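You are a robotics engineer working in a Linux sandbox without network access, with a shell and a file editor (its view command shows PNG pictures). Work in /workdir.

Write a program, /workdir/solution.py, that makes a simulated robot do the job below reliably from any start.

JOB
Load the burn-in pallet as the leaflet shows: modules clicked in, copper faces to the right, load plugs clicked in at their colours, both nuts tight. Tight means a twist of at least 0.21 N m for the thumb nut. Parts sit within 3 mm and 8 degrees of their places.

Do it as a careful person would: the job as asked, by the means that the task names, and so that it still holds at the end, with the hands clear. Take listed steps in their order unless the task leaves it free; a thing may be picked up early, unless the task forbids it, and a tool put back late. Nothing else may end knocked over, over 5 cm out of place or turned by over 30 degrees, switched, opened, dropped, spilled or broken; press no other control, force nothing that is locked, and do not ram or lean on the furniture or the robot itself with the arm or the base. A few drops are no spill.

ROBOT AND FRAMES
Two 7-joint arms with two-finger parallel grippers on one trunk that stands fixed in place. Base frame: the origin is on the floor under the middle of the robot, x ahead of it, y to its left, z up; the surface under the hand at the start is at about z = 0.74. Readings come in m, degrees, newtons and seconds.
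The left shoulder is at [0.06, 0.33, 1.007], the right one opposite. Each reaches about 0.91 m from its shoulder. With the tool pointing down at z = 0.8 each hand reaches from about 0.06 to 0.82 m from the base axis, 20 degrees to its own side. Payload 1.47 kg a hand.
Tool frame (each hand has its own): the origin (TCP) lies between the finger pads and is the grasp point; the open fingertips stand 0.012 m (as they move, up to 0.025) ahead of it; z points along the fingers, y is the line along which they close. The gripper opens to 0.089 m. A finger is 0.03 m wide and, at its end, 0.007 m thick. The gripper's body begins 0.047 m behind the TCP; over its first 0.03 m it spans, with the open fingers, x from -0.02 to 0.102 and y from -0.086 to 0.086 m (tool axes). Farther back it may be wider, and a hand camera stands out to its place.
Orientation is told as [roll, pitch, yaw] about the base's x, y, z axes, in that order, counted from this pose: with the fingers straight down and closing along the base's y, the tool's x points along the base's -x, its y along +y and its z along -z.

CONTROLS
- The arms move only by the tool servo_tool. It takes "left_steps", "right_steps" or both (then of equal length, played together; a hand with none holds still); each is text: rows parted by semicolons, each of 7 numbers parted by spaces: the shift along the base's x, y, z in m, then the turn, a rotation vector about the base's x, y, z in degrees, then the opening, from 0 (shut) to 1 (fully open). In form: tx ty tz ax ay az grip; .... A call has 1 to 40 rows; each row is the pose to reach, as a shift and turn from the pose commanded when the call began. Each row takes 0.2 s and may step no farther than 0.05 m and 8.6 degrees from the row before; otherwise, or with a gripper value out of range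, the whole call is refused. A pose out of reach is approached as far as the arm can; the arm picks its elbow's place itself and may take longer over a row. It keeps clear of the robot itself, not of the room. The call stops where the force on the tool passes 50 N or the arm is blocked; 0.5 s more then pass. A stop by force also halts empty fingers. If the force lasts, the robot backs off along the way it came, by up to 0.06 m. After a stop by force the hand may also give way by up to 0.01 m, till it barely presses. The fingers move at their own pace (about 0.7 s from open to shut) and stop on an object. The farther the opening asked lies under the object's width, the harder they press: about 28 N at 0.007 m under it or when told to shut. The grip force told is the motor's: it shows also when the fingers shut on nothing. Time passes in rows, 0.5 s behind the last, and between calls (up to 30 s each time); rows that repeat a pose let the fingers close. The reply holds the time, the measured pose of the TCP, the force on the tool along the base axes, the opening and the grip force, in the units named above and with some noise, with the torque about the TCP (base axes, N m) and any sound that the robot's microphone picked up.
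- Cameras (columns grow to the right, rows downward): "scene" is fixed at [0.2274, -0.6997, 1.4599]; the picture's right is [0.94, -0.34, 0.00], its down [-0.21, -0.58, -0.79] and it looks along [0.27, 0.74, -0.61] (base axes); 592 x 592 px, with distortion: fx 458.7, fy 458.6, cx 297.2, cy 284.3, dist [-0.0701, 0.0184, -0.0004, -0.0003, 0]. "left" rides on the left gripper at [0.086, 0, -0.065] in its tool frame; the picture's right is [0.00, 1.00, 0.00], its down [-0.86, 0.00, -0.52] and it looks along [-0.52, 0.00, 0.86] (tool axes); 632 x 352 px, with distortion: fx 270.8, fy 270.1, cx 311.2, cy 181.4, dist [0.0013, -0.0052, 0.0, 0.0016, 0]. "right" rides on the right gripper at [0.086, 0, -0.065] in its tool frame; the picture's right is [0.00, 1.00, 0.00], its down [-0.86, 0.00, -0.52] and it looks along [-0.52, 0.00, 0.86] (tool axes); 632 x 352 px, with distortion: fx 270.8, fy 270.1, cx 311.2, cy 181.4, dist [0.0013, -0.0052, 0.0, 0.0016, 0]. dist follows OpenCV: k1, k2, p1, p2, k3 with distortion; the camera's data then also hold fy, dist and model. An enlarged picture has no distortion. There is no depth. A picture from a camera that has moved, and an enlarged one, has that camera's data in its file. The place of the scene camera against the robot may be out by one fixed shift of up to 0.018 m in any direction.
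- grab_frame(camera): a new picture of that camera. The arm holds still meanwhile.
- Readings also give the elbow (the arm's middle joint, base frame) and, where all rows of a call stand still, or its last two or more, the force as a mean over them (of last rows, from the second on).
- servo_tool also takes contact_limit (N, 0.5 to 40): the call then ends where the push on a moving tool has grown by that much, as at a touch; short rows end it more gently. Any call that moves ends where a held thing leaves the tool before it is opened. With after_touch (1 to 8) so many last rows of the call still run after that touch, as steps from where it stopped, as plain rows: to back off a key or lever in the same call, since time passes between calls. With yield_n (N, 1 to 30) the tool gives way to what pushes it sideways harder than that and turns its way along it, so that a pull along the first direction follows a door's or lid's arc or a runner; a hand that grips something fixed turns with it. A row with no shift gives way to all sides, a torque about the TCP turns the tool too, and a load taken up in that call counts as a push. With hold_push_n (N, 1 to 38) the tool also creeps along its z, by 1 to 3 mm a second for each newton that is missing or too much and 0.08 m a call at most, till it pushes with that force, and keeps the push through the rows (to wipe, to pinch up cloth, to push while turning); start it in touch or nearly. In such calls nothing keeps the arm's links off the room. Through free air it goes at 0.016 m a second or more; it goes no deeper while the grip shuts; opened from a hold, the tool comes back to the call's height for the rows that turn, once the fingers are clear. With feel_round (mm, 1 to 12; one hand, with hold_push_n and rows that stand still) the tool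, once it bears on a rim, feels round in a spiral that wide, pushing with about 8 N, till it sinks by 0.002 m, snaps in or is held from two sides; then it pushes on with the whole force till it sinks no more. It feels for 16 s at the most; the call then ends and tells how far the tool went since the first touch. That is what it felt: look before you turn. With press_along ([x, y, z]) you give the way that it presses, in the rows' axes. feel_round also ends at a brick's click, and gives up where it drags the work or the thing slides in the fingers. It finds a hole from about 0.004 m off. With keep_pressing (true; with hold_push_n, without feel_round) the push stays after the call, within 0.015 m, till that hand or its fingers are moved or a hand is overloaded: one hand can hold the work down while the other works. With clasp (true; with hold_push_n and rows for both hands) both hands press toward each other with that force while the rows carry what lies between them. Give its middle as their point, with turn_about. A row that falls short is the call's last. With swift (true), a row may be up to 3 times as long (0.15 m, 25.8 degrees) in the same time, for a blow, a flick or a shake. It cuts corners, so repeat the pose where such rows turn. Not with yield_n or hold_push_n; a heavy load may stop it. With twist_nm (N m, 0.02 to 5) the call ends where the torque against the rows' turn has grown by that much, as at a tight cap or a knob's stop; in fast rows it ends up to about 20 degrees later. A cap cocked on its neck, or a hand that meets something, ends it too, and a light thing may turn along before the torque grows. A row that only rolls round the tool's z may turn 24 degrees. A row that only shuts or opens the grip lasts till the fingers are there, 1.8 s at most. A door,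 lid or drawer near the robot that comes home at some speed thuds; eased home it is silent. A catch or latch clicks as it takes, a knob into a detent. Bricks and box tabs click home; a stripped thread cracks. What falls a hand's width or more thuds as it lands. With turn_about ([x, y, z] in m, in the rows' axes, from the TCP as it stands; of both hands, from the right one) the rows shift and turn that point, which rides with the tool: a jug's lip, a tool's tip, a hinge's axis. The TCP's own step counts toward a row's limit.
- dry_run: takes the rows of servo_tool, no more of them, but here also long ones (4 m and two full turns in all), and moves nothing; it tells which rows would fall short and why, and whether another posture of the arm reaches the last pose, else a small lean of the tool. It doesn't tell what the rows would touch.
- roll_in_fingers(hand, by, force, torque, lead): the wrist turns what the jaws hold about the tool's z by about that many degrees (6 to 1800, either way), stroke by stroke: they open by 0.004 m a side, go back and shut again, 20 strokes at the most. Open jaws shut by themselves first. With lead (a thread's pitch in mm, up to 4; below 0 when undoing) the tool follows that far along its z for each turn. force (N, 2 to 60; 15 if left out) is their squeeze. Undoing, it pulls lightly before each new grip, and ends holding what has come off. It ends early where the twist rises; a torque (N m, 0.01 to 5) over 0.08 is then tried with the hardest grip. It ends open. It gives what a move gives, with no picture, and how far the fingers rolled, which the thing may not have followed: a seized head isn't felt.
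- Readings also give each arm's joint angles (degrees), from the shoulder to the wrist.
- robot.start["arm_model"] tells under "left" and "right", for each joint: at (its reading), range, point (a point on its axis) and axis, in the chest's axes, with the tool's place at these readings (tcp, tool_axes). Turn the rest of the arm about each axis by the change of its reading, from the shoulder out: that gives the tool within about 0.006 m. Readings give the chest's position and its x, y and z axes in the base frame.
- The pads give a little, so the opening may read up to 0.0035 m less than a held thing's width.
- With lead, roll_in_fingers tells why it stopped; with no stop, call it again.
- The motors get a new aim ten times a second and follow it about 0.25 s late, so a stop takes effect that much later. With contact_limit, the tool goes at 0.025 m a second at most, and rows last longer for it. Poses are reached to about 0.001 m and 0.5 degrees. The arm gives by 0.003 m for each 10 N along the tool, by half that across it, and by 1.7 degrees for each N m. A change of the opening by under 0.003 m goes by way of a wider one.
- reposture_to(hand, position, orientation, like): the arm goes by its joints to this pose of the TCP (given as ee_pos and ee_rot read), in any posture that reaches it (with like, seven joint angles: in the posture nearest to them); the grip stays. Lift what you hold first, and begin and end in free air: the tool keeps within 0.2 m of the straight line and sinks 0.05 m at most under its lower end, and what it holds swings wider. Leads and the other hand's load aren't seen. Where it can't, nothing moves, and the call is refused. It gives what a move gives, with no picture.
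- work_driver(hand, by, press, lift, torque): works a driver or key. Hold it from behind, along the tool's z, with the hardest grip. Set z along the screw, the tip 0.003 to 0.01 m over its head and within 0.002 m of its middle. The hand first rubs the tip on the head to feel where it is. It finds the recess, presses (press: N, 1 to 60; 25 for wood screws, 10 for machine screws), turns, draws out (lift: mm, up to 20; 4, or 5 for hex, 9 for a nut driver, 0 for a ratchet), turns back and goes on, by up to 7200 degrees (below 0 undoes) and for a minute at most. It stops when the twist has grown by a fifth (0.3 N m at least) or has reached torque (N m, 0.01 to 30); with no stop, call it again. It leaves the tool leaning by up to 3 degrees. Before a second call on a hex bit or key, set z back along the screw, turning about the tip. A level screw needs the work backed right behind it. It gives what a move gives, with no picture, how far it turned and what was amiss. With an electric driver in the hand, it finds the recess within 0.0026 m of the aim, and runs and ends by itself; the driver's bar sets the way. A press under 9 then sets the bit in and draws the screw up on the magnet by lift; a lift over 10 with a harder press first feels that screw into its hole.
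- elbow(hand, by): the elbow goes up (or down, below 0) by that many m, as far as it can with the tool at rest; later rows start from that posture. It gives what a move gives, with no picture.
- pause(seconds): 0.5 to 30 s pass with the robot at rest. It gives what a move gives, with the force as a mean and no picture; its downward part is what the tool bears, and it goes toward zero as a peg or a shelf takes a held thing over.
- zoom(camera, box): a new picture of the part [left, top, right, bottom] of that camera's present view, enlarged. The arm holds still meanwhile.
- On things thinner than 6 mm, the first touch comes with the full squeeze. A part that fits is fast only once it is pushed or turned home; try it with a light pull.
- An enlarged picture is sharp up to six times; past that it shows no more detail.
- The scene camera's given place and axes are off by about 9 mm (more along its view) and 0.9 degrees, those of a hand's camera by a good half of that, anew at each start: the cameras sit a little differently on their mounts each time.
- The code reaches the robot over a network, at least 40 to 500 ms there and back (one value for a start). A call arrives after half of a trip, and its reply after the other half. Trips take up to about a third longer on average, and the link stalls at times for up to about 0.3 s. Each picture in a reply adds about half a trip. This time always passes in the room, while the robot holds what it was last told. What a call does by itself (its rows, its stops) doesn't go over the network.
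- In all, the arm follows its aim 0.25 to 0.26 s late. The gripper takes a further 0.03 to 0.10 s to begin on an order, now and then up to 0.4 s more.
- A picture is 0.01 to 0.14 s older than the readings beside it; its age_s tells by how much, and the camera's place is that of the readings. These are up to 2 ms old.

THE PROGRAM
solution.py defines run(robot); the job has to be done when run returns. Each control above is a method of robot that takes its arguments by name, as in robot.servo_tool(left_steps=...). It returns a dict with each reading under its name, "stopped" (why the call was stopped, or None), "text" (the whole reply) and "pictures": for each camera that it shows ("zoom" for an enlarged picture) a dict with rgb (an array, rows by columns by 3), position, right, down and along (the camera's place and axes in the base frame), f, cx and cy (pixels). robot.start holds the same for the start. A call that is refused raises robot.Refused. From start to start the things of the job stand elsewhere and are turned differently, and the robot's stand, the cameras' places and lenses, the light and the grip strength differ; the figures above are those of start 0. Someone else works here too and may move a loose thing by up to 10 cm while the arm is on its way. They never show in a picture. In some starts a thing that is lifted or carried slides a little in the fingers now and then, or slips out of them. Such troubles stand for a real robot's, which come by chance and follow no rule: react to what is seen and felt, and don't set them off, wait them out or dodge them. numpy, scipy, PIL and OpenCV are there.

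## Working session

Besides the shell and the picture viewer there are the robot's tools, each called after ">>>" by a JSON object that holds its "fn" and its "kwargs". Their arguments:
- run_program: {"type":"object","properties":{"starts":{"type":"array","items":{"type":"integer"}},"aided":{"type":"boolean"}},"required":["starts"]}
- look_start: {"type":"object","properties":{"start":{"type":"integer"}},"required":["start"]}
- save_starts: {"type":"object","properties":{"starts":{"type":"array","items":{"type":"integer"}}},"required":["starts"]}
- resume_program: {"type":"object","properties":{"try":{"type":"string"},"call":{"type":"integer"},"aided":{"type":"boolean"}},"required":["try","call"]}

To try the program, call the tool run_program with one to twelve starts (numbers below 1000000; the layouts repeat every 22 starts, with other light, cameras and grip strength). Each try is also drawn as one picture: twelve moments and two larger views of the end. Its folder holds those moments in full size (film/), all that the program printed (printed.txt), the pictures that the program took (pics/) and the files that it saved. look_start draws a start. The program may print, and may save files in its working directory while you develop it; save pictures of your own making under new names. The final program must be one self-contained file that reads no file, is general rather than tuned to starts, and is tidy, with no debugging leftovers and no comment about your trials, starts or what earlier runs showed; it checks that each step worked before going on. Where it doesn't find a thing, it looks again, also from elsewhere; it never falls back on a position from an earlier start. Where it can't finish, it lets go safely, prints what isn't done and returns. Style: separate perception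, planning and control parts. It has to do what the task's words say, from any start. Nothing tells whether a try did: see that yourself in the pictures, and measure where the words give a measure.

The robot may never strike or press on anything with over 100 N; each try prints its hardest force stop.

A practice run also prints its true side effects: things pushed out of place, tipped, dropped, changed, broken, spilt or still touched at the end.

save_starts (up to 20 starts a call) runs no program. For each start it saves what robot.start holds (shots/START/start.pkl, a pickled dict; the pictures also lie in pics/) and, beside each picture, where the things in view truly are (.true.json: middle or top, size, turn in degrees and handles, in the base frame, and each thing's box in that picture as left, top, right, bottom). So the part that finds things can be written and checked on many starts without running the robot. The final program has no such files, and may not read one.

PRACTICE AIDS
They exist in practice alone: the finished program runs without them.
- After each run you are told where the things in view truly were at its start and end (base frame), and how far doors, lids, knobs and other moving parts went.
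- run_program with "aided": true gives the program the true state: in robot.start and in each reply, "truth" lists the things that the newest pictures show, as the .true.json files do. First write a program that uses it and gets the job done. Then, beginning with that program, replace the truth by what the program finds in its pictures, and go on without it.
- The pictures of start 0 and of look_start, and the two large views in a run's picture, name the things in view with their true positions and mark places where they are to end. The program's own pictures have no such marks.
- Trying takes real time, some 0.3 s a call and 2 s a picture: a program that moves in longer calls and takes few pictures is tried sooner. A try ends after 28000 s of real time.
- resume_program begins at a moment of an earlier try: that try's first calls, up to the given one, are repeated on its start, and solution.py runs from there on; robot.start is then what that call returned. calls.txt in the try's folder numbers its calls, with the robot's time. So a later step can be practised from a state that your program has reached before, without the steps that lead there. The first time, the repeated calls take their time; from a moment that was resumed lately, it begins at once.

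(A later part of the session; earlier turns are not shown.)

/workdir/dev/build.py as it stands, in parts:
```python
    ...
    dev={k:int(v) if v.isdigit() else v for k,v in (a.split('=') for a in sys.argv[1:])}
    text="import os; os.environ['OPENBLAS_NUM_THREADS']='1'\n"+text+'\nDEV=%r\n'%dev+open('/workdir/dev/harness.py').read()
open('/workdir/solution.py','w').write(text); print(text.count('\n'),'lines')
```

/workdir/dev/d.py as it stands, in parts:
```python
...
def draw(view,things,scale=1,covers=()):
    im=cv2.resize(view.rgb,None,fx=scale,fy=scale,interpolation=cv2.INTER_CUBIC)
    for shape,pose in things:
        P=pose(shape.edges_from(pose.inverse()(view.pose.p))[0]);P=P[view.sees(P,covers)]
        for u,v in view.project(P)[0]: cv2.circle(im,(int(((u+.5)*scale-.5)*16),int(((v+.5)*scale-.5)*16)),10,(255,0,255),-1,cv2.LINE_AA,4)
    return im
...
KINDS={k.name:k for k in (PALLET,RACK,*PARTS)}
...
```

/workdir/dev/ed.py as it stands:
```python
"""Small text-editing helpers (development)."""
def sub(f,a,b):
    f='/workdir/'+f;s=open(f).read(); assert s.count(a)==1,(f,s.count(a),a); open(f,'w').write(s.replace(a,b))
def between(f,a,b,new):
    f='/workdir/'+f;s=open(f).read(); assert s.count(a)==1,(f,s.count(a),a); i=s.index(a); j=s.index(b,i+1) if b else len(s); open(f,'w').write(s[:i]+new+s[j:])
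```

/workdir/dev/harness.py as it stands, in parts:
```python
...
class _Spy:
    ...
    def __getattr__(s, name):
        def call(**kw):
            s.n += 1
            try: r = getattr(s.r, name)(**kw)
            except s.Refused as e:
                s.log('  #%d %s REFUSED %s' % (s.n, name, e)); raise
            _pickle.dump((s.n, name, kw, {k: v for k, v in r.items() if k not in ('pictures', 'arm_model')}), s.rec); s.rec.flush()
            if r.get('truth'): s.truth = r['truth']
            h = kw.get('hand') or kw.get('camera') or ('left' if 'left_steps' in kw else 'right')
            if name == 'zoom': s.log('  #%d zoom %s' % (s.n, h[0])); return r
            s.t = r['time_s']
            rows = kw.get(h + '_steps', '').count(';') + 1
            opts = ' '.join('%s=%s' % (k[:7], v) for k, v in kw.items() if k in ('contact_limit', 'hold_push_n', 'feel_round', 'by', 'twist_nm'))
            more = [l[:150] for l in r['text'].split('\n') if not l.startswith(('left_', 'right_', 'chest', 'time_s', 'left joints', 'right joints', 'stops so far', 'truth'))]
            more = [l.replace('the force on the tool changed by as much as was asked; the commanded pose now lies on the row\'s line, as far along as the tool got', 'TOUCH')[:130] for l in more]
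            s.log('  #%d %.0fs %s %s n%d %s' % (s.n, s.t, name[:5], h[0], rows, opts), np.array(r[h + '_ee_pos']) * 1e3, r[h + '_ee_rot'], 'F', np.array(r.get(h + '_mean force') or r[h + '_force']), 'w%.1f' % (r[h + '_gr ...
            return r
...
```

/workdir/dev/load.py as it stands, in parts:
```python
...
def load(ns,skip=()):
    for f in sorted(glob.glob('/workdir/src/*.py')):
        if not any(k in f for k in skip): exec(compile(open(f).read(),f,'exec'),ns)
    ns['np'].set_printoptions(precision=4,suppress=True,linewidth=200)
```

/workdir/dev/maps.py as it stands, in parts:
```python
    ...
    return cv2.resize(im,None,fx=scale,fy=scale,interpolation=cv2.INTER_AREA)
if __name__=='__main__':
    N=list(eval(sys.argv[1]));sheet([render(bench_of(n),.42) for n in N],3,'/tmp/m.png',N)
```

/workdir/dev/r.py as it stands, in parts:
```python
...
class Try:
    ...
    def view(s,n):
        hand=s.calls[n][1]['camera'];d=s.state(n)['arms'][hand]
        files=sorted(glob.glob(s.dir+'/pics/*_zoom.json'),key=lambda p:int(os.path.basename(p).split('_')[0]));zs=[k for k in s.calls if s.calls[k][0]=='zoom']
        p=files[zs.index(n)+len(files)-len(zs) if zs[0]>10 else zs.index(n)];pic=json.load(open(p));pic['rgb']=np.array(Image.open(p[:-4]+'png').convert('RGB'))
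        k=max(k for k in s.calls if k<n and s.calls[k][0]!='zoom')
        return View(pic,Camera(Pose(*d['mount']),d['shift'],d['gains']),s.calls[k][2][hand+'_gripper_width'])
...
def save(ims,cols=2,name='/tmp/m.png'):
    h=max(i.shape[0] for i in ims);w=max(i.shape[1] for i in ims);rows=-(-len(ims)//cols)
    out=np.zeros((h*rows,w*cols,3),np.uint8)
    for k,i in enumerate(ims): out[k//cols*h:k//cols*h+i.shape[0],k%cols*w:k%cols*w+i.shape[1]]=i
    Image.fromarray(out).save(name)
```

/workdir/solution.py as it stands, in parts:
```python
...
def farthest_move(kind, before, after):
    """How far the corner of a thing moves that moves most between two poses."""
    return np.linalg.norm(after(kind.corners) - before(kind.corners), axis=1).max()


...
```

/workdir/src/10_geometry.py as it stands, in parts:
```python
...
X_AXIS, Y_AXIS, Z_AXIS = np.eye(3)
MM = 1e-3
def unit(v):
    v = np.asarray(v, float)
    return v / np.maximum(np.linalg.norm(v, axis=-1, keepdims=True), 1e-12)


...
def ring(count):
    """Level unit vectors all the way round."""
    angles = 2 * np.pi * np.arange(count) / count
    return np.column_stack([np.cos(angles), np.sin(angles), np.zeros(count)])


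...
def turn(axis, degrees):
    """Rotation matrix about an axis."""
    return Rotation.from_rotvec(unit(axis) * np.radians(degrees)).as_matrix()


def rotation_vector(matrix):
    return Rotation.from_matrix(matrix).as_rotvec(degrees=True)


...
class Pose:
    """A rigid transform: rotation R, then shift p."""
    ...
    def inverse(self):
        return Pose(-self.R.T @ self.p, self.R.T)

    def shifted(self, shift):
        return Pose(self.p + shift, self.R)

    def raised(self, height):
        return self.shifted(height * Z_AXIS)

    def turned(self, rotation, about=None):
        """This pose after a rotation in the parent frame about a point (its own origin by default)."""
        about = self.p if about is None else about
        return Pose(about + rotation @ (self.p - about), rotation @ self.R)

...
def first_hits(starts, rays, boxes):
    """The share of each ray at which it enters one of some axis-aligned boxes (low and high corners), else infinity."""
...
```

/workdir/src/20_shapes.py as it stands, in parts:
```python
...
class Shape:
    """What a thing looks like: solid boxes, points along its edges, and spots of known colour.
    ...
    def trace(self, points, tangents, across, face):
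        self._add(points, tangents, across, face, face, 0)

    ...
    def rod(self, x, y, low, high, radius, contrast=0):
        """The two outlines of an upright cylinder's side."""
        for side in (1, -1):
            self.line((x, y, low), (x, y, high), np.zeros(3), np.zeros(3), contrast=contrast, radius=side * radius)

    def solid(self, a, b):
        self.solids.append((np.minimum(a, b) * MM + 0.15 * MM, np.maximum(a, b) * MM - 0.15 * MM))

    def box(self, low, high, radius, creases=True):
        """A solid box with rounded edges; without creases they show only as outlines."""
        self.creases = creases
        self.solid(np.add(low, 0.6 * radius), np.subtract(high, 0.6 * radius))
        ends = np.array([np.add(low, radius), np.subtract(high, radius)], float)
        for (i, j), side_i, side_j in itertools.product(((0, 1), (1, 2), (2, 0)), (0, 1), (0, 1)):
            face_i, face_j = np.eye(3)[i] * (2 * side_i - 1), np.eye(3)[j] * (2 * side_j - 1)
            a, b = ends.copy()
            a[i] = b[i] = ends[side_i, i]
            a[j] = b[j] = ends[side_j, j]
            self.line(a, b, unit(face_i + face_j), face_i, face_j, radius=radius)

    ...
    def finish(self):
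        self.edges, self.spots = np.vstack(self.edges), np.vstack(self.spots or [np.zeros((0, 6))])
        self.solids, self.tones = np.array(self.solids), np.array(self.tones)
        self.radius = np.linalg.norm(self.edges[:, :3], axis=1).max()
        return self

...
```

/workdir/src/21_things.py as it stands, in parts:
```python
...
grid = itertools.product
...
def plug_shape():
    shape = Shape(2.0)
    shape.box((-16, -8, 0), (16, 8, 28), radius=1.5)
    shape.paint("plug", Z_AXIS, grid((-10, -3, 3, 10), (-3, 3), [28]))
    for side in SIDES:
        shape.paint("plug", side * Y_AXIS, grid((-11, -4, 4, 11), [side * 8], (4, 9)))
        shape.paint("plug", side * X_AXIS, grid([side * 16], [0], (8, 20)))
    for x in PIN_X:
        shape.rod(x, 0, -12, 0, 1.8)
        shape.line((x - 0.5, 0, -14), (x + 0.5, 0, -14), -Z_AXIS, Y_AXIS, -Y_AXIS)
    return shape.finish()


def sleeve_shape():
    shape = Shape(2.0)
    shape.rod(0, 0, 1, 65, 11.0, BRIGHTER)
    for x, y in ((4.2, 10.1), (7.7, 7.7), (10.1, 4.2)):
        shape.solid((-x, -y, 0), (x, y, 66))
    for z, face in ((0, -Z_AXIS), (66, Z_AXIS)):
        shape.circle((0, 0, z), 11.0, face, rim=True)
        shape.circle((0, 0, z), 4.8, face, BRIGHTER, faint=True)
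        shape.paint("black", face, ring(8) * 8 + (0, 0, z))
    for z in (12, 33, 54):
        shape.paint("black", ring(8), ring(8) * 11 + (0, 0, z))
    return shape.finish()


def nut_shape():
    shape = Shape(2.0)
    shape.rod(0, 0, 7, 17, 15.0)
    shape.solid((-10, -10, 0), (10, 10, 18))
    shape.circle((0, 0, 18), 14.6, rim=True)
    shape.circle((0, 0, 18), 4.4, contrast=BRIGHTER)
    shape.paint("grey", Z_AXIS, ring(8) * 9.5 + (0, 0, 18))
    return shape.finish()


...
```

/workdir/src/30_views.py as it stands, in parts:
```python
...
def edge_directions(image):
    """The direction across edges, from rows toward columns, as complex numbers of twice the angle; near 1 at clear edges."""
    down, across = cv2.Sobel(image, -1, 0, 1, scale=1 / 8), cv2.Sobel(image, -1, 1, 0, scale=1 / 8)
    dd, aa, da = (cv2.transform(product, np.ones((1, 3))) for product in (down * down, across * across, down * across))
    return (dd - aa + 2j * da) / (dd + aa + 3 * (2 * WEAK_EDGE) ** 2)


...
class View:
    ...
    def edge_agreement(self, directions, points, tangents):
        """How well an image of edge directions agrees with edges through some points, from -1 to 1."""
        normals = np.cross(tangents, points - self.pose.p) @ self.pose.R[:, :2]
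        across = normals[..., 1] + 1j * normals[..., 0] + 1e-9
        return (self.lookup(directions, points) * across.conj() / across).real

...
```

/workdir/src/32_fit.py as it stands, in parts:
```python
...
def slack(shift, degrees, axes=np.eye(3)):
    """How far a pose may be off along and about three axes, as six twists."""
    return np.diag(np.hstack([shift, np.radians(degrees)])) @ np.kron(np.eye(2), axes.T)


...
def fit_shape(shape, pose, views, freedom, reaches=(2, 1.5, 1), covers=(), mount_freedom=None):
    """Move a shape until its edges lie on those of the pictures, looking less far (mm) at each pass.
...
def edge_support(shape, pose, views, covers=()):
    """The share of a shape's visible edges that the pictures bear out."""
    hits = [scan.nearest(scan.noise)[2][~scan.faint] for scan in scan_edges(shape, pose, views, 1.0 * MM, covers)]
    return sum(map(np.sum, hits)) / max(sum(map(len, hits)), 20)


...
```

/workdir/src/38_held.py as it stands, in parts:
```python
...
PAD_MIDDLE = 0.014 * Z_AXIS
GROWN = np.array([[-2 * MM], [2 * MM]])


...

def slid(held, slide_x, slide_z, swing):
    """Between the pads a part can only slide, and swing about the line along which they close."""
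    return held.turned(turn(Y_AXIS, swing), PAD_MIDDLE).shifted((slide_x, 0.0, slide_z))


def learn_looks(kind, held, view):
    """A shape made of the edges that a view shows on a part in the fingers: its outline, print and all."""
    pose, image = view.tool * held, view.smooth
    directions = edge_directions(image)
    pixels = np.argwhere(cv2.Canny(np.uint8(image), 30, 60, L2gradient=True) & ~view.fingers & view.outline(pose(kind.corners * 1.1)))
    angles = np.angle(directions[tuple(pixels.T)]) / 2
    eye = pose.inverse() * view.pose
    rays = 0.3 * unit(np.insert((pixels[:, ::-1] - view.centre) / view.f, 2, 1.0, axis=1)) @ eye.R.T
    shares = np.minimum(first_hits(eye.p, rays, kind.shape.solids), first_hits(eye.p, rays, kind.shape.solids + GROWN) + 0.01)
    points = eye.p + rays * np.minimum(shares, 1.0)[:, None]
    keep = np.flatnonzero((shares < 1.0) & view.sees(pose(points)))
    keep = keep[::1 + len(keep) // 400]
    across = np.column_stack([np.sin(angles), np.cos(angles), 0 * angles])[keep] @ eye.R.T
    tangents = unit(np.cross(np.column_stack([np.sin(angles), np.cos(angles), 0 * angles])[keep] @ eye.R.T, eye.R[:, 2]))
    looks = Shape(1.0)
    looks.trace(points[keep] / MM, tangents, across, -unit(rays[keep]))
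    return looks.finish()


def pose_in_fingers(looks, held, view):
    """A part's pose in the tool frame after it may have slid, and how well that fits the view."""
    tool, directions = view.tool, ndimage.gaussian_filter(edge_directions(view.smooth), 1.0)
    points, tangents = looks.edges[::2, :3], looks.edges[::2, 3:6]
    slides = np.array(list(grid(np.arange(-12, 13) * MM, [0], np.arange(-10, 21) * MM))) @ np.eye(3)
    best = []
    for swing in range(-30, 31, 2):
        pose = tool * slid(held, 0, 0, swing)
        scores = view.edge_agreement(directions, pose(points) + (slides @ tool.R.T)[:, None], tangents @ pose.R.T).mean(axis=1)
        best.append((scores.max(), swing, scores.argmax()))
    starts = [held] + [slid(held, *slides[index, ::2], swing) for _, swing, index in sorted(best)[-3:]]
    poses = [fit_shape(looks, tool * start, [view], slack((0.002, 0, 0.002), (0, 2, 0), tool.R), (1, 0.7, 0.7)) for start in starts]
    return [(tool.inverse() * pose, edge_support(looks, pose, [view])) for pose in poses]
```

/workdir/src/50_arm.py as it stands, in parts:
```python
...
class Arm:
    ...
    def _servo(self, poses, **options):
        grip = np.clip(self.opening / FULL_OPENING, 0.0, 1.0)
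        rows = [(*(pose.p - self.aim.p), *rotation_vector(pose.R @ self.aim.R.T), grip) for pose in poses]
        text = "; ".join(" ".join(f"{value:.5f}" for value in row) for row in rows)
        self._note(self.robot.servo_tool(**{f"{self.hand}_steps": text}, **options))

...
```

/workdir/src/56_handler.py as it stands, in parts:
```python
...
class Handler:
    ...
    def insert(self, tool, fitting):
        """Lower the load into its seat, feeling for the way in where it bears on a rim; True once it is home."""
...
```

View /tmp/m.png

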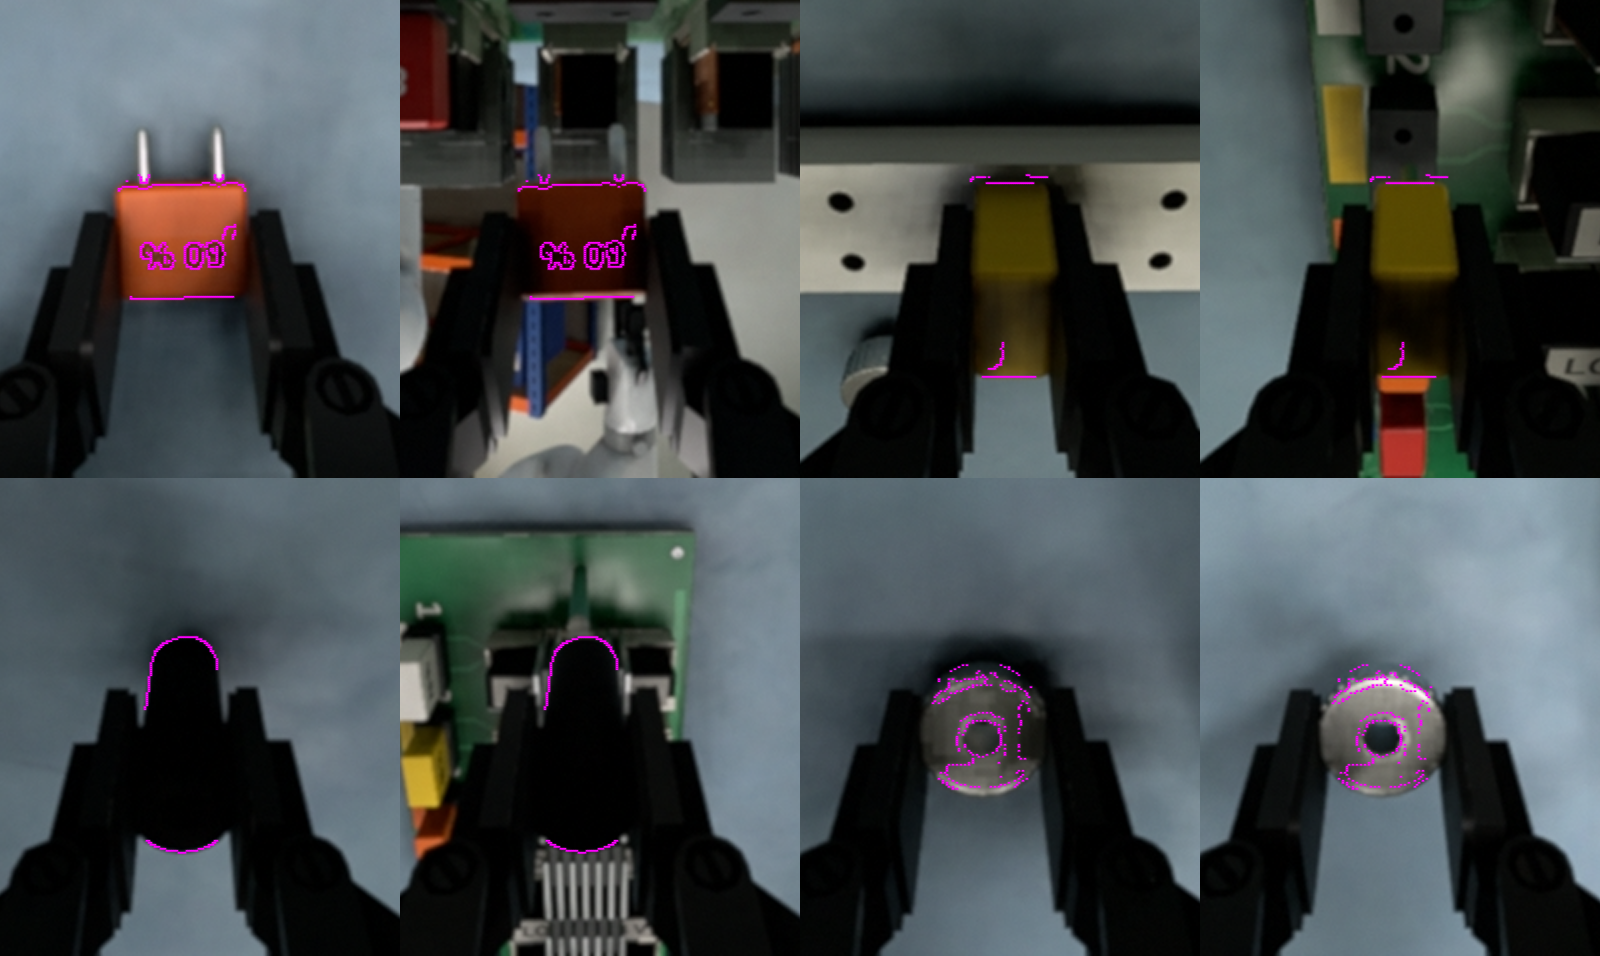

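```bash
cd /workdir; python3 - <<'E'
import sys; sys.path.insert(0,'/workdir/dev')
from ed import *
between('src/38_held.py',"def slid(",None,'''def learn_looks(kind, held, view):
    """A shape made of the edges that a view shows on a part in the fingers: its outline, print and all."""
    pose, image = view.tool * held, view.smooth
    pixels = np.argwhere((cv2.Canny(np.uint8(image), 20, 40, L2gradient=True) > 0) & ~view.fingers)
    eye = pose.inverse() * view.pose
    rays = unit(np.insert((pixels[:, ::-1] - view.centre) / view.f, 2, 1.0, axis=1)) @ eye.R.T
    depths = np.minimum(*(first_hits(eye.p, rays, kind.shape.solids + [[-more], [more]]) + 2 * more for more in (0.0, 1.4 * MM)))
    keep = np.flatnonzero(depths < 0.2)
    keep = keep[::1 + len(keep) // 400]
    angles = np.angle(edge_directions(image)[tuple(pixels[keep].T)]) / 2
    across = np.column_stack([np.sin(angles), np.cos(angles), 0 * angles]) @ eye.R.T
    looks = Shape(1.0)
    looks.trace((eye.p + rays[keep] * depths[keep, None]) / MM, np.cross(across, eye.R[:, 2]), across, -rays[keep])
    return looks.finish()


def pose_in_fingers(looks, held, view):
    """A part's pose in the tool frame, which stays as it was unless the view clearly shows that it has slid.

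    Between the pads a part can only slide, most likely downward, and swing about the line along which they close.
    """
    tool, before = view.tool, view.tool * held
    closing = tool.R[:, 1]
    sideways = unit(np.cross(closing, Z_AXIS))
    axes = np.column_stack([sideways, closing, np.cross(sideways, closing)])
    unmoved = fit_shape(looks, before, [view], slack((0.0002, 0, 0.0002), (0, 0.2, 0), axes), (1, 0.7))
    to_beat = edge_support(looks, unmoved, [view]) + CLEAR_GAIN
    if to_beat > 0.85 or len(looks.edges) < 30:
        return held
    directions, trials = ndimage.gaussian_filter(edge_directions(view.smooth), 1.0), []
    slides = np.array(list(grid(range(-9, 10), [0], range(-24, 10)))) * MM
    for swing in range(-32, 33, 2):
        pose = before.turned(turn(closing, swing), tool(PAD_MIDDLE))
        points, tangents = pose(looks.edges[::2, :3]) + (slides @ axes.T)[:, None], looks.edges[::2, 3:6] @ pose.R.T
        odds = 0.008 * np.abs(slides[:, 0]) / MM + 0.001 * np.abs(slides[:, 2]) / MM + 0.003 * abs(swing)
        scores = view.edge_agreement(directions, points, tangents).mean(axis=1) - odds
        trials.append((scores.max(), swing, odds[scores.argmax()], pose.shifted(axes @ slides[scores.argmax()])))
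    for *_, odds, pose in sorted(trials)[-4:]:
        pose = fit_shape(looks, pose, [view], slack((0.0003, 0, 0.001), (0, 0.5, 0), axes), (1, 0.7))
        merit = edge_support(looks, pose, [view]) - odds
        if merit > to_beat:
            held, to_beat = tool.inverse() * pose, merit
    return held
''')
sub('src/38_held.py',"GROWN = np.array([[-2 * MM], [2 * MM]])\n","CLEAR_GAIN = 0.08\n")
sub('src/20_shapes.py',"self.radius = np.linalg.norm(self.edges[:, :3], axis=1).max()","self.radius = np.linalg.norm(self.edges[:, :3], axis=1).max(initial=0.0)")
sub('src/20_shapes.py','''    def box(self, low''','''    def round_solid(self, radius, low, high):
        for x, y, _ in ring(16)[1:4] * radius:
            self.solid((-x, -y, low), (x, y, high))

    def box(self, low''')
sub('src/21_things.py','''    for x, y in ((4.2, 10.1), (7.7, 7.7), (10.1, 4.2)):
        shape.solid((-x, -y, 0), (x, y, 66))
''','''    shape.round_solid(10.9, 0, 66)
''')
sub('src/21_things.py',"        shape.rod(x, 0, -12, 0, 1.8)\n","        shape.rod(x, 0, -12, 0, 1.8)\n        shape.solid((x - 1.2, -1.2, -13), (x + 1.2, 1.2, 0))\n")
sub('src/21_things.py',"    shape.solid((-10, -10, 0), (10, 10, 18))\n","    shape.solid((-7, -7, 0), (7, 7, 6))\n    shape.round_solid(14.5, 6, 18)\n")
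E
cat > dev/q7.py <<'E'
from r import *
np.set_printoptions(precision=1,suppress=True)
def pairs(name):
    T=Try(name)
    for p in sorted(glob.glob(T.dir+'/load_*.pkl'),key=lambda p:int(p.split('_')[-1][:-4])):
        n=int(p.split('_')[-1][:-4]);D=pickle.load(open(p,'rb'))
        a=max(k for k in T.calls if k<n and T.calls[k][0]=='zoom' and T.calls[k-1][0]=='servo_tool' and (lambda s:s.count(';')==1 and 'contact_limit' not in T.calls[k-1][1])(list(T.calls[k-1][1].values())[0]))
        yield T,a,n,KINDS[D['kind']],Pose(*D['held'])
if __name__=='__main__':
  for s in sys.argv[1:]:
    for T,a,n,kind,held in pairs(s):
        A,B=T.view(a),T.view(n);t0=time.time()
        looks=learn_looks(kind,held,A);new=pose_in_fingers(looks,held,B)
        d=lambda p,q:'%s %5.1f'%((B.tool.R@(p(kind.middle)-q(kind.middle))*1e3),rotation_vector(p.R@q.R.T)[1])
        up=(B.tool.inverse()*(B.tool*held).raised(.006));back=pose_in_fingers(looks,up,B)
        if new is not held or farthest_move(kind,back,held)>.0015: print(s[-1],a,n,'%-13s n%3d self %.2f zero %.2f | %s | test %s  %.1fs'%(kind.name,len(looks.edges),edge_support(looks,A.tool*held,[A]),edge_support(looks,B.tool*held,[B]),d(new,held),d(back,held),time.time()-t0))
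E
python3 dev/q7.py 017_start{0,1,2,3,4,5}
```

```text
0 112 117 power module  n370 self 0.72 zero 0.59 | [0.  0.  0.6]   1.8 | test [ 0.1 -0.   0.6]   1.8  1.7s
0 230 234 load plug     n134 self 0.81 zero 0.59 | [-0.8  0.  -3.5]  -1.8 | test [-0.1  0.  -4.1]   0.1  0.7s
0 261 265 load plug     n252 self 0.59 zero 0.41 | [0. 0. 0.]   0.0 | test [-1.2  0.   0.5]  -2.2  1.2s
0 292 296 load plug     n239 self 0.73 zero 0.38 | [ 0.7 -0.   1.9]   3.8 | test [ 0.5 -0.   4.6]   4.0  1.2s
0 309 313 load plug     n324 self 0.82 zero 0.66 | [0. 0. 0.]   0.0 | test [-0.  0.  6.]   0.0  1.8s
0 325 328 sleeve        n164 self 0.74 zero 0.73 | [0. 0. 0.]   0.0 | test [-0.  -1.1  1.3]  -1.4  1.0s
1 276 280 load plug     n202 self 0.72 zero 0.51 | [0. 0. 0.]   0.0 | test [ 1.7 -0.7  1.9]  -0.3  1.1s
1 360 363 sleeve        n115 self 0.76 zero 0.65 | [0. 0. 0.]   0.0 | test [ 1.  -0.4  1.9]  -1.2  0.6s
2 169 173 heat sink     n383 self 0.88 zero 0.76 | [0. 0. 0.]   0.0 | test [-0.  -0.6  0. ]  -1.9  2.2s
2 285 289 load plug     n345 self 0.80 zero 0.56 | [0. 0. 0.]   0.0 | test [ 0.  -0.   1.7]   2.1  1.8s
2 315 319 load plug     n396 self 0.75 zero 0.54 | [0. 0. 0.]   0.0 | test [-0. -0.  6.]  -0.0  1.9s
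3 218 222 load plug     n205 self 0.73 zero 0.36 | [0. 0. 0.]   0.0 | test [-0.  0.  6.]  -0.0  1.1s
3 251 256 load plug     n296 self 0.80 zero 0.49 | [0. 0. 0.]   0.0 | test [-0.  0.  6.]   0.0  1.5s
3 286 289 sleeve        n136 self 0.87 zero 0.69 | [0. 0. 0.]   0.0 | test [-0.2 -3.7  4.9]  -3.3  0.7s
3 299 302 sleeve        n179 self 0.88 zero 0.83 | [0. 0. 0.]   0.0 | test [-0.  -1.2  0.8]  -1.2  0.5s
4 103 108 power module  n400 self 0.87 zero 0.39 | [-0.1 -0.  -5.7]  -0.4 | test [-0.1 -0.  -5.7]  -0.4  2.1s
4 103 118 power module  n400 self 0.87 zero 0.39 | [-0.3  0.  -4.7]   1.4 | test [-0.2 -0.  -4.7]   1.4  1.9s
4 103 128 power module  n400 self 0.87 zero 0.40 | [-0.2  0.  -4.1]  -1.6 | test [-0.3  0.  -4. ]  -1.6  2.0s
5 289 294 load plug     n315 self 0.86 zero 0.61 | [0. 0. 0.]   0.0 | test [ 1.1  0.  -1. ]   0.3  1.6s
5 306 310 load plug     n350 self 0.78 zero 0.66 | [0. 0. 0.]   0.0 | test [-0.  0.  6.]   0.0  1.8s
5 322 326 load plug     n333 self 0.82 zero 0.65 | [0. 0. 0.]   0.0 | test [ 2.7 -0.   3.9]  11.8  1.5s
5 371 375 locking bar   n326 self 0.80 zero 0.69 | [0. 0. 0.]   0.0 | test [ 0.1  0.1 -0.8]  -0.5  1.4s
```

```bash
cd /workdir; cat > dev/q8.py <<'E'
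from q7 import *
ims=[]
for arg in sys.argv[1:]:
  name,want=arg.split(':')
  for T,a,n,kind,held in pairs(name):
    if str(a) in want.split(','):
        A,B=T.view(a),T.view(n);looks=learn_looks(kind,held,A)
        for v in (A,B):
            im=draw(v,[(looks,v.tool*held)],2);ims.append(np.uint8(255*(im[254:624,472:792]/255)**.7))
save(ims,6)
E
python3 dev/q8.py 017_start0:230,292,309 017_start2:315 017_start3:218,251,286 017_start5:306,322
```

```text
(no output)
```

View /tmp/m.png

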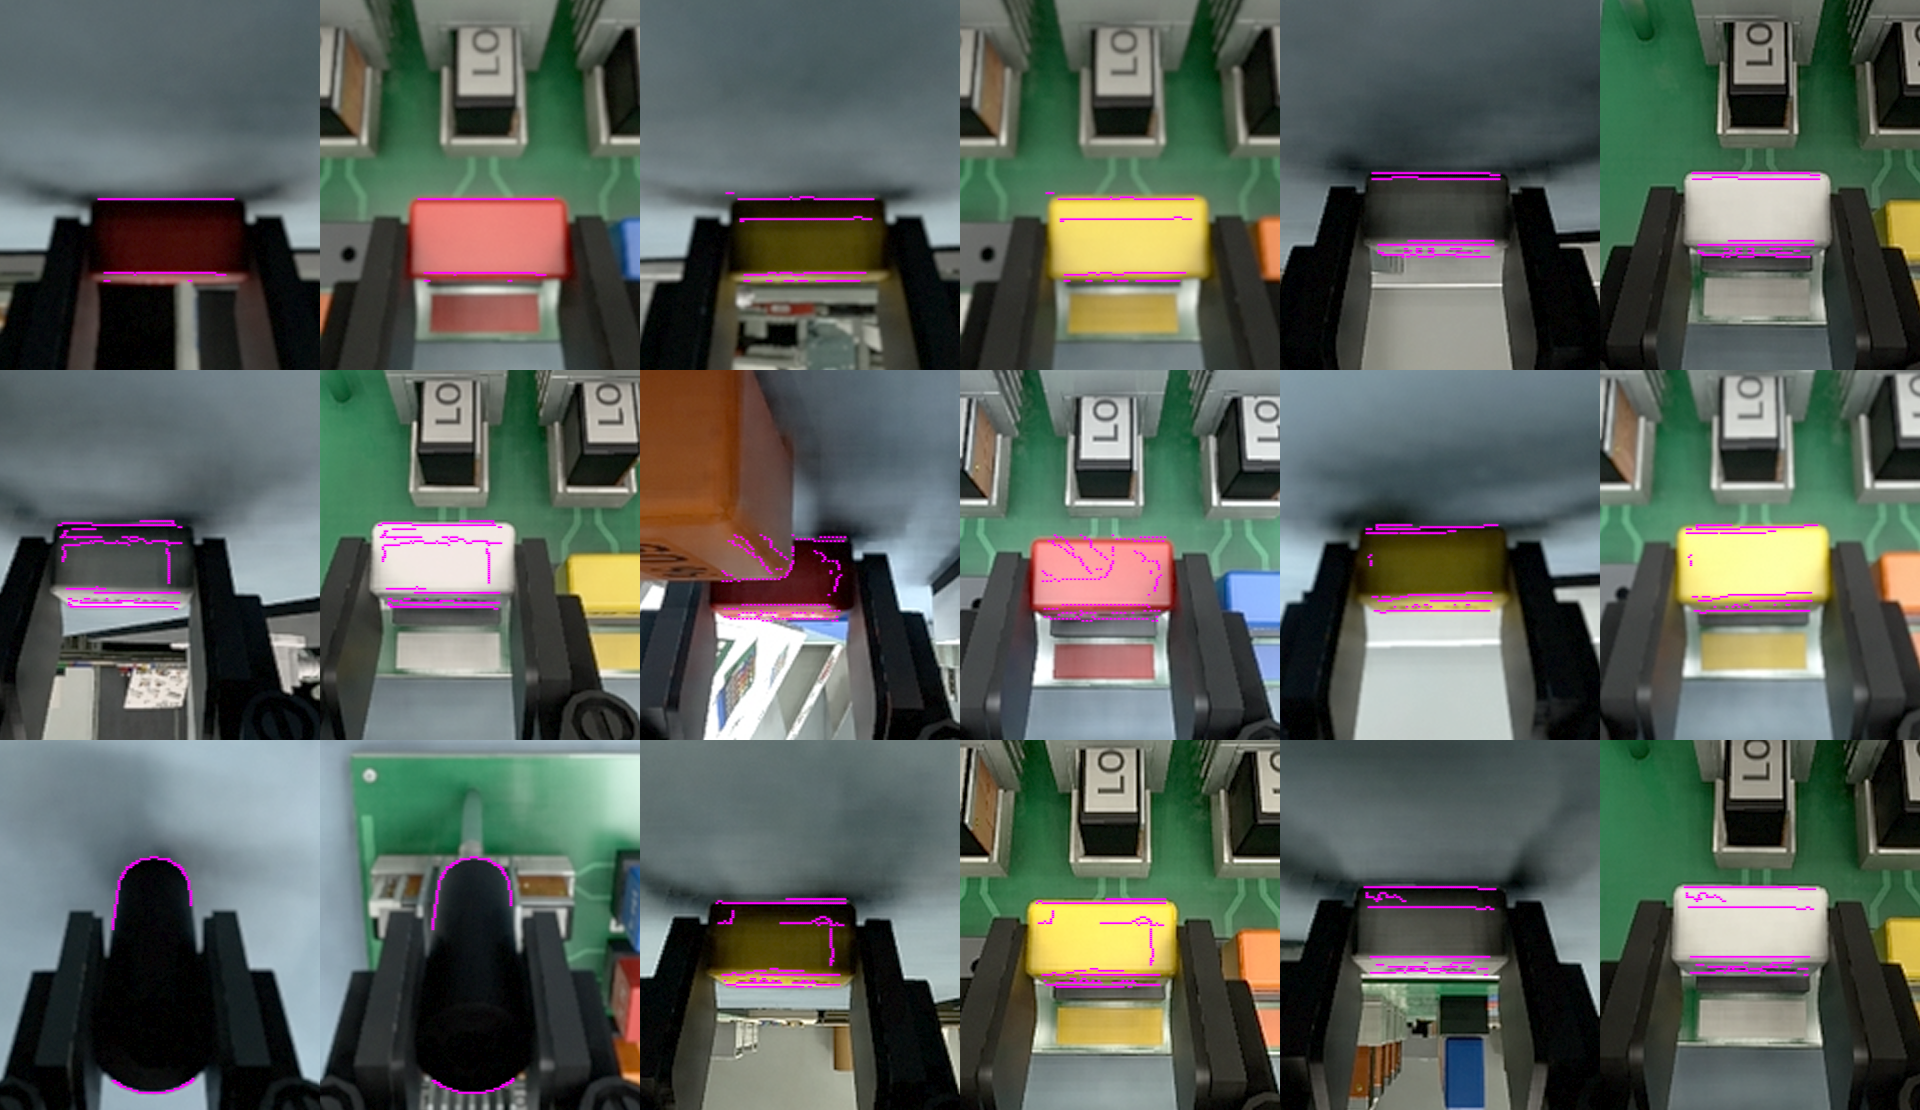

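```bash
cd /workdir; grep -h -E "^> fit" -A14 runs/017_start3/log.txt | tail -66 | grep -v -E "zoom|^>|^==|plan_next|^--" | cut -c1-260; sed -n 600,612p runs/017_start3/log.txt | cut -c1-300; grep -h "roll_" runs/017_start[125]/log.txt | sed 's/q \[[^]]*\]//' | cut -c1-220 | head -24
```

```text
  #301 718s servo l n23  [632.8 272.2 928.4] [-0.1, -9.9, 87.2] F [-0.5 -0.8 -0.1] w21.9 q [-15  25  30  92 -24  68 -70] 
  = look_at_load sleeve truth-est [ 0.4 -0.  -0.2] yaw 176.0 tilt 0 cpu0.0
  = follow_pallet True d[ 0.  -0.1  0. ] r[ 0.   0.  -0.1] sup 0.84 n 223
  #303 722s servo l n31 contact=3.0 [633.5 271.7 892.3] [0.1, -10.3, 87.1] F [-0.2 -0.2 -0.5] w21.9 q [-14  28  29  95 -26  64 -68] ["stopped in row 14 (left hand): the force on the tool changed by as much as was asked; the commanded pose now lies on the row's
  #304 733s servo l n3 hold_pu=8 feel_ro=4 [631.2 271.4 817.9] [-1.1, -10.2, 87.2] F [-1.4  0.6  4. ] w21.9 q  ['the left tool went since the first touch: [-0.0019, 0.0, -0.0002]', 'stopped in row 3 (left hand): it sank and bears again, or is held from two sid
  = insert True off [ 0.  -1.4 -0.4] clicks 6 cpu0.1
  #305 734s servo l n2  [631.4 271.6 817.9] [-1.1, -10.2, 87.3] F [0.3 0.2 0.1] w38.2 q  
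  #306 737s servo l n10  [631.3 271.8 880.6] [-1.1, -10.2, 87.3] F [-0.9 -0.9  0.7] w38.2 q  
  = shows sleeve True views 1 match 0.52 d[-0.2 -0.5  0. ] r[0. 0. 0.] truth-est [-0.2 -0.1  0.2] yaw 176.0 tilt 0 cpu0.1
  #320 766s servo l n9  [577.2 139.5 899.5] [-0.1, 10.2, 87.1] F [-0.6 -1.1 -2.2] w28.2 q  
  #321 769s servo l n12 contact=3.0 [625.3 124.1 898.2] [-0.1, 10.2, 87.1] F [-0.5 -1.2 -2.8] w28.2 q  
  = look_at_load locking bar truth-est [ 0.1  0.1 -0.2] yaw -93.0 tilt 0 cpu0.0
  = follow_pallet True d[-0.5  0.   0. ] r[0.  0.  0.3] sup 0.75 n 316
  #323 774s servo l n18 contact=3.0 [624.7 124.7 852.6] [-0.1, 10.2, 87.1] F [ 0.3  0.1 -2.7] w28.2 q [-28  47  59  94 -35  58 -54] ["stopped in row 18 (left hand): the force on the tool changed by as much as was asked; the commanded pose now lies on the row's
  = insert True off [-0.2  0.3 -0.1] clicks 6 cpu0.0
  #324 775s servo l n2  [624.7 124.7 852.6] [-0.1, 10.2, 87.1] F [-0.2  0.1 -0.7] w43.6 q  
  #325 777s servo l n6  [624.5 124.1 883.1] [-0.1, 10.2, 87.1] F [-0.2  1.   0.4] w43.6 q  
  = shows locking bar True views 1 match 0.89 d[ 0.5 -0.   0. ] r[ 0.   0.  -0.1] truth-est [0.5 0.1 0.2] yaw -93.0 tilt 0 cpu0.1
  #334 795s servo l n9  [632.  272.4 895.9] [-0.2, 0.1, -152.6] F [ 0.  -0.5 -0.2] w29.5 q  
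  = look_at_load thumb nut  cpu0.0
  = follow_pallet True d[-0.   0.3  0. ] r[ 0.   0.  -0.1] sup 0.54 n 383
  #336 799s servo l n12 contact=3.0 [631.7 273.3 869.6] [-0.2, 0.1, -152.7] F [-0.1  0.6 -0.4] w29.5 q  ["stopped in row 12 (left hand): the force on the tool changed by as much as was asked; the commanded pose now lies on the row's lin"]
  = insert True off [ 0.5  0.1 -0.9] clicks 6 cpu0.0
  #337 861s roll_ l n1 by=1800 [631.8 273.5 865.6] [-0.2, -0.4, -13.1] F [ 0.   0.1 -0. ] w44.7 q  ['fingers rolled: 1120.0', 'strokes: 7']
  #338 920s roll_ l n1 by=1800 [631.6 273.6 862.1] [0.0, 0.4, -14.0] F [-0.1 -0.   0.1] w44.7 q  ['fingers rolled: 900.0', 'strokes: 6']
  #339 944s roll_ l n1 by=1090.3999999999987 [632.4 273.9 862. ] [0.5, -0.1, 60.9] F [-0.3 -0.   0. ] w44.7 q  ['fingers rolled: 134.0', 'strokes: 3', 'stopped: the twist at the wrist rose to the torque asked for']
  = tighten True cpu0.2
  #340 946s servo l n2  [632.4 274.  861.9] [0.5, -0.1, 60.9] F [ 0.1 -0.2 -0.2] w45.6 q  
  #341 948s servo l n6  [631.4 274.  892.4] [0.5, -0.1, 60.9] F [-0.7  0.4  0.6] w45.6 q  
  #352 973s servo r n12  [617.9 -25.5 895.7] [0.0, 0.1, -167.8] F [ 0.1 -0.9 -1.4] w30.1 q  
  = look_at_load thumb nut  cpu0.0
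  = follow_pallet True d[ 0.2 -0.1  0. ] r[0.  0.  0.1] sup 0.69 n 313
  #354 976s servo r n12 contact=3.0 [618.  -25.6 875.3] [-0.1, 0.0, -167.8] F [ 0.  -0.7 -0.4] w30.1 q  ["stopped in row 10 (right hand): the force on the tool changed by as much as was asked; the commanded pose now lies on the row's li"]
  #355 978s servo r n3 hold_pu=6 feel_ro=4 [616.8 -25.8 868.2] [0.0, 0.2, -167.4] F [-1.6 -0.7  3.3] w30.1 q  ['the right tool went since the first touch: [-0.0011, -0.0005, -0.0068]', 'stopped in row 3 (right hand): it sank and bears again, or is held from tw
  = insert True off [ 0.1 -0.3 -2.1] clicks 4 cpu0.0
  #356 1042s roll_ r n1 by=1800 [616.8 -26.4 864.8] [0.3, 0.5, 52.2] F [-0.1 -0.2 -0. ] w45.0 q  ['fingers rolled: 1040.0', 'strokes: 7']
  #357 1103s roll_ r n1 by=1800 [617.4 -26.  861. ] [0.5, -0.1, 41.9] F [-0.2 -0.1 -0.1] w45.0 q  ['fingers rolled: 910.0', 'strokes: 6']
  #358 1137s roll_ r n1 by=1160.3999999999987 [617.1 -26.1 859.4] [-0.4, -0.2, -149.6] F [ 0.   0.1 -0.3] w45.1 q  ['fingers rolled: 233.0', 'strokes: 4', 'stopped: the twist at the wrist rose to the torque asked for']
  = tighten True cpu0.2
  #359 1138s servo r n2  [617.1 -26.2 859.4] [-0.4, -0.2, -149.6] F [-0.   0.2 -0.3] w45.1 q  
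  #360 1140s servo r n6  [616.1 -26.5 893.1] [-0.4, -0.2, -149.6] F [1.2 0.2 0.7] w45.1 q  
> retighten thumb nut@P(617.1 -25.7 831.8 y-167.7 t0.0)
  #362 1143s servo r n6  [617.3 -25.7 891.8] [0.0, -0.1, -167.5] F [-0.1  1.1  0. ] w45.1 q  
  #363 zoom r
  = follow_pallet True d[-0.4 -0.1  0. ] r[ 0.   0.  -0.1] sup 0.68 n 321
  #364 1145s servo r n9 contact=3.0 [616.9 -26.2 861.5] [0.0, -0.2, -167.5] F [-0.6  0.1 -0.1] w45.1 q  
  #365 1179s roll_ r n1 by=720.0 [616.8 -26.1 860.3] [-0.1, -0.1, -160.1] F [ 0.1  0.1 -0.1] w45.0 q  ['fingers rolled: 153.0', 'strokes: 5', 'stopped: the twist at the wrist rose to the torque asked for']
  = tighten True cpu0.1
  #366 1181s servo r n6  [616.9 -26.3 892.1] [-0.1, -0.1, -160.1] F [-0.1 -0.6  0.2] w45.0 q  
> retighten thumb nut@P(631.1 273.7 831.8 y27.2 t0.0)
> park 
  #367 1185s servo r n17  [ 299.5 -550.7 1059. ] [0.1, -0.2, 144.8] F [-0.5  0.3 -0.1] w45.0 q [-13 -32 -21 129 -11  82   4] 
  #368 1187s repos r n1  [ 300.3 -549.8 1059.9] [0.1, -0.1, 144.8] F [ 1.1 -0.2  0. ] w45.0 q [-43 -30   0 129   0  80  -7] 
  #369 1190s servo l n14  [632.1 272.5 891.8] [0.1, 0.1, -152.8] F [-0.7  0.2  0.4] w45.6 q [-17  26  26  97 -13  59  41] 
  #416 1029s roll_ r n1 by=1800 [316.4  13.8 867.6] [0.1, 0.2, 86.9] F [-0.2 -0.1  0.1] w44.9 q  ['fingers rolled: 1030.0', 'strokes: 7']
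  #417 1090s roll_ r n1 by=1800 [316.5  14.2 863.4] [0.7, -0.1, 86.7] F [0.1 0.  0.1] w44.9 q  ['fingers rolled: 900.0', 'strokes: 6']
  #418 1124s roll_ r n1 by=1180.3999999999987 [316.2  13.5 862.2] [-0.1, -0.7, -169.1] F [-0.1 -0.1 -0. ] w45.0 q  ['fingers rolled: 311.0', 'strokes: 4', 'stopped: the twist at the wrist rose to the torque asked for']
  #465 1303s roll_ r n1 by=1800 [ 593.1 -102.3  867.7] [0.7, 0.1, 47.3] F [-0.1  0.   0. ] w44.4 q  ['fingers rolled: 1040.0', 'strokes: 7']
  #466 1363s roll_ r n1 by=1800 [ 592.9 -102.3  865.4] [-0.3, -0.2, 37.2] F [ 0.1  0.1 -0.1] w44.4 q  ['fingers rolled: 910.0', 'strokes: 6']
  #467 1398s roll_ r n1 by=1160.3999999999987 [ 592.9 -102.4  864.6] [0.0, 0.7, -174.7] F [ 0.  0. -0.] w44.8 q  ['fingers rolled: 262.0', 'strokes: 4', 'stopped: the twist at the wrist rose to the torque asked for']
  #474 1419s roll_ r n1 by=720.0 [317.   14.3 862.5] [-0.1, 0.0, -142.6] F [-0.1 -0.3 -0. ] w44.6 q  ['fingers rolled: 0.0', 'strokes: 2', 'stopped: the twist at the wrist rose to the torque asked for']
  #479 1438s roll_ r n1 by=720.0 [ 591.9 -102.3  862.8] [0.1, 0.0, -173.8] F [-0.  -0.1 -0.1] w44.5 q  ['fingers rolled: 1.0', 'strokes: 2', 'stopped: the twist at the wrist rose to the torque asked for']
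  #409 1015s roll_ r n1 by=1800 [ 614.8 -173.5  866.2] [-0.4, -0.4, 35.2] F [-0.1  0.1 -0.3] w44.6 q  ['fingers rolled: 1060.0', 'strokes: 7']
  #410 1074s roll_ r n1 by=1800 [ 614.8 -173.4  862.9] [-0.3, 0.2, 4.8] F [-0.1  0.4  0.1] w44.2 q  ['fingers rolled: 930.0', 'strokes: 6']
  #411 1106s roll_ r n1 by=1120.3999999999987 [ 615.3 -173.4  862.6] [0.0, 0.3, 158.4] F [0.  0.1 0.1] w44.2 q  ['fingers rolled: 184.0', 'strokes: 4', 'stopped: the twist at the wrist rose to the torque asked for']
  #427 1196s roll_ l n1 by=1800 [611.  126.6 864.2] [0.8, -0.1, -24.8] F [-0.2 -0.1  0.1] w44.7 q  ['fingers rolled: 1060.0', 'strokes: 7']
  #428 1266s roll_ l n1 by=1800 [611.4 126.8 860.5] [0.1, -0.3, -24.9] F [-0.1  0.1  0.1] w44.4 q  ['fingers rolled: 1080.0', 'strokes: 7']
  #429 1288s roll_ l n1 by=970.3999999999987 [610.6 127.1 859.9] [0.0, 0.2, 152.1] F [0.1 0.1 0. ] w43.9 q  ['fingers rolled: 47.0', 'strokes: 2', 'stopped: the twist at the wrist rose to the torque asked for']
  #438 1326s roll_ r n1 by=720.0 [ 615.  -172.5  862.4] [0.1, 0.0, 126.7] F [-0.1  0.1  0. ] w44.3 q  ['fingers rolled: 60.0', 'strokes: 4', 'stopped: the twist at the wrist rose to the torque asked for']
  #445 1363s roll_ l n1 by=720.0 [611.1 127.3 862.9] [0.1, -0.2, 59.3] F [-0.1 -0.2 -0.1] w45.8 q  ['fingers rolled: 70.0', 'strokes: 4', 'stopped: the twist at the wrist rose to the torque asked for']
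  #411 1034s roll_ l n1 by=1800 [624.  134.1 867.3] [0.8, 0.0, -26.6] F [ 0.1  0.  -0.2] w44.4 q  ['fingers rolled: 1120.0', 'strokes: 7']
  #412 1093s roll_ l n1 by=1800 [623.4 135.1 864.7] [0.4, -0.6, -27.2] F [ 0.1 -0.2 -0.2] w44.4 q  ['fingers rolled: 900.0', 'strokes: 6']
  #413 1117s roll_ l n1 by=1090.3999999999987 [623.9 135.5 864.5] [-0.2, -0.7, 48.7] F [-0.  -0.1  0. ] w44.4 q  ['fingers rolled: 134.0', 'strokes: 3', 'stopped: the twist at the wrist rose to the torque asked for']
  #431 1216s roll_ r n1 by=1800 [ 617.  -165.3  865.3] [-0.6, -0.1, 32.7] F [-0.1  0.  -0.1] w44.9 q  ['fingers rolled: 1030.0', 'strokes: 7']
  #432 1275s roll_ r n1 by=1800 [ 617.9 -165.1  862.1] [0.1, 0.3, 32.4] F [ 0.   0.2 -0.3] w44.6 q  ['fingers rolled: 900.0', 'strokes: 6']
  #433 1309s roll_ r n1 by=1180.3999999999987 [ 617.5 -165.4  860.5] [0.0, -0.2, -175.5] F [ 0.2  0.1 -0. ] w44.3 q  ['fingers rolled: 259.0', 'strokes: 4', 'stopped: the twist at the wrist rose to the torque asked for']
  #442 1363s roll_ l n1 by=720.0 [623.4 134.9 863. ] [0.1, -0.5, 165.4] F [ 0.1 -0.1  0.2] w44.4 q  ['fingers rolled: 264.0', 'strokes: 5', 'stopped: the twist at the wrist rose to the torque asked for']
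  #449 1388s roll_ r n1 by=720.0 [ 617.7 -165.2  860.3] [-0.1, -0.4, 152.5] F [ 0.1 -0.1 -0.1] w45.2 q  ['fingers rolled: 1.0', 'strokes: 2', 'stopped: the twist at the wrist rose to the torque asked for']
```

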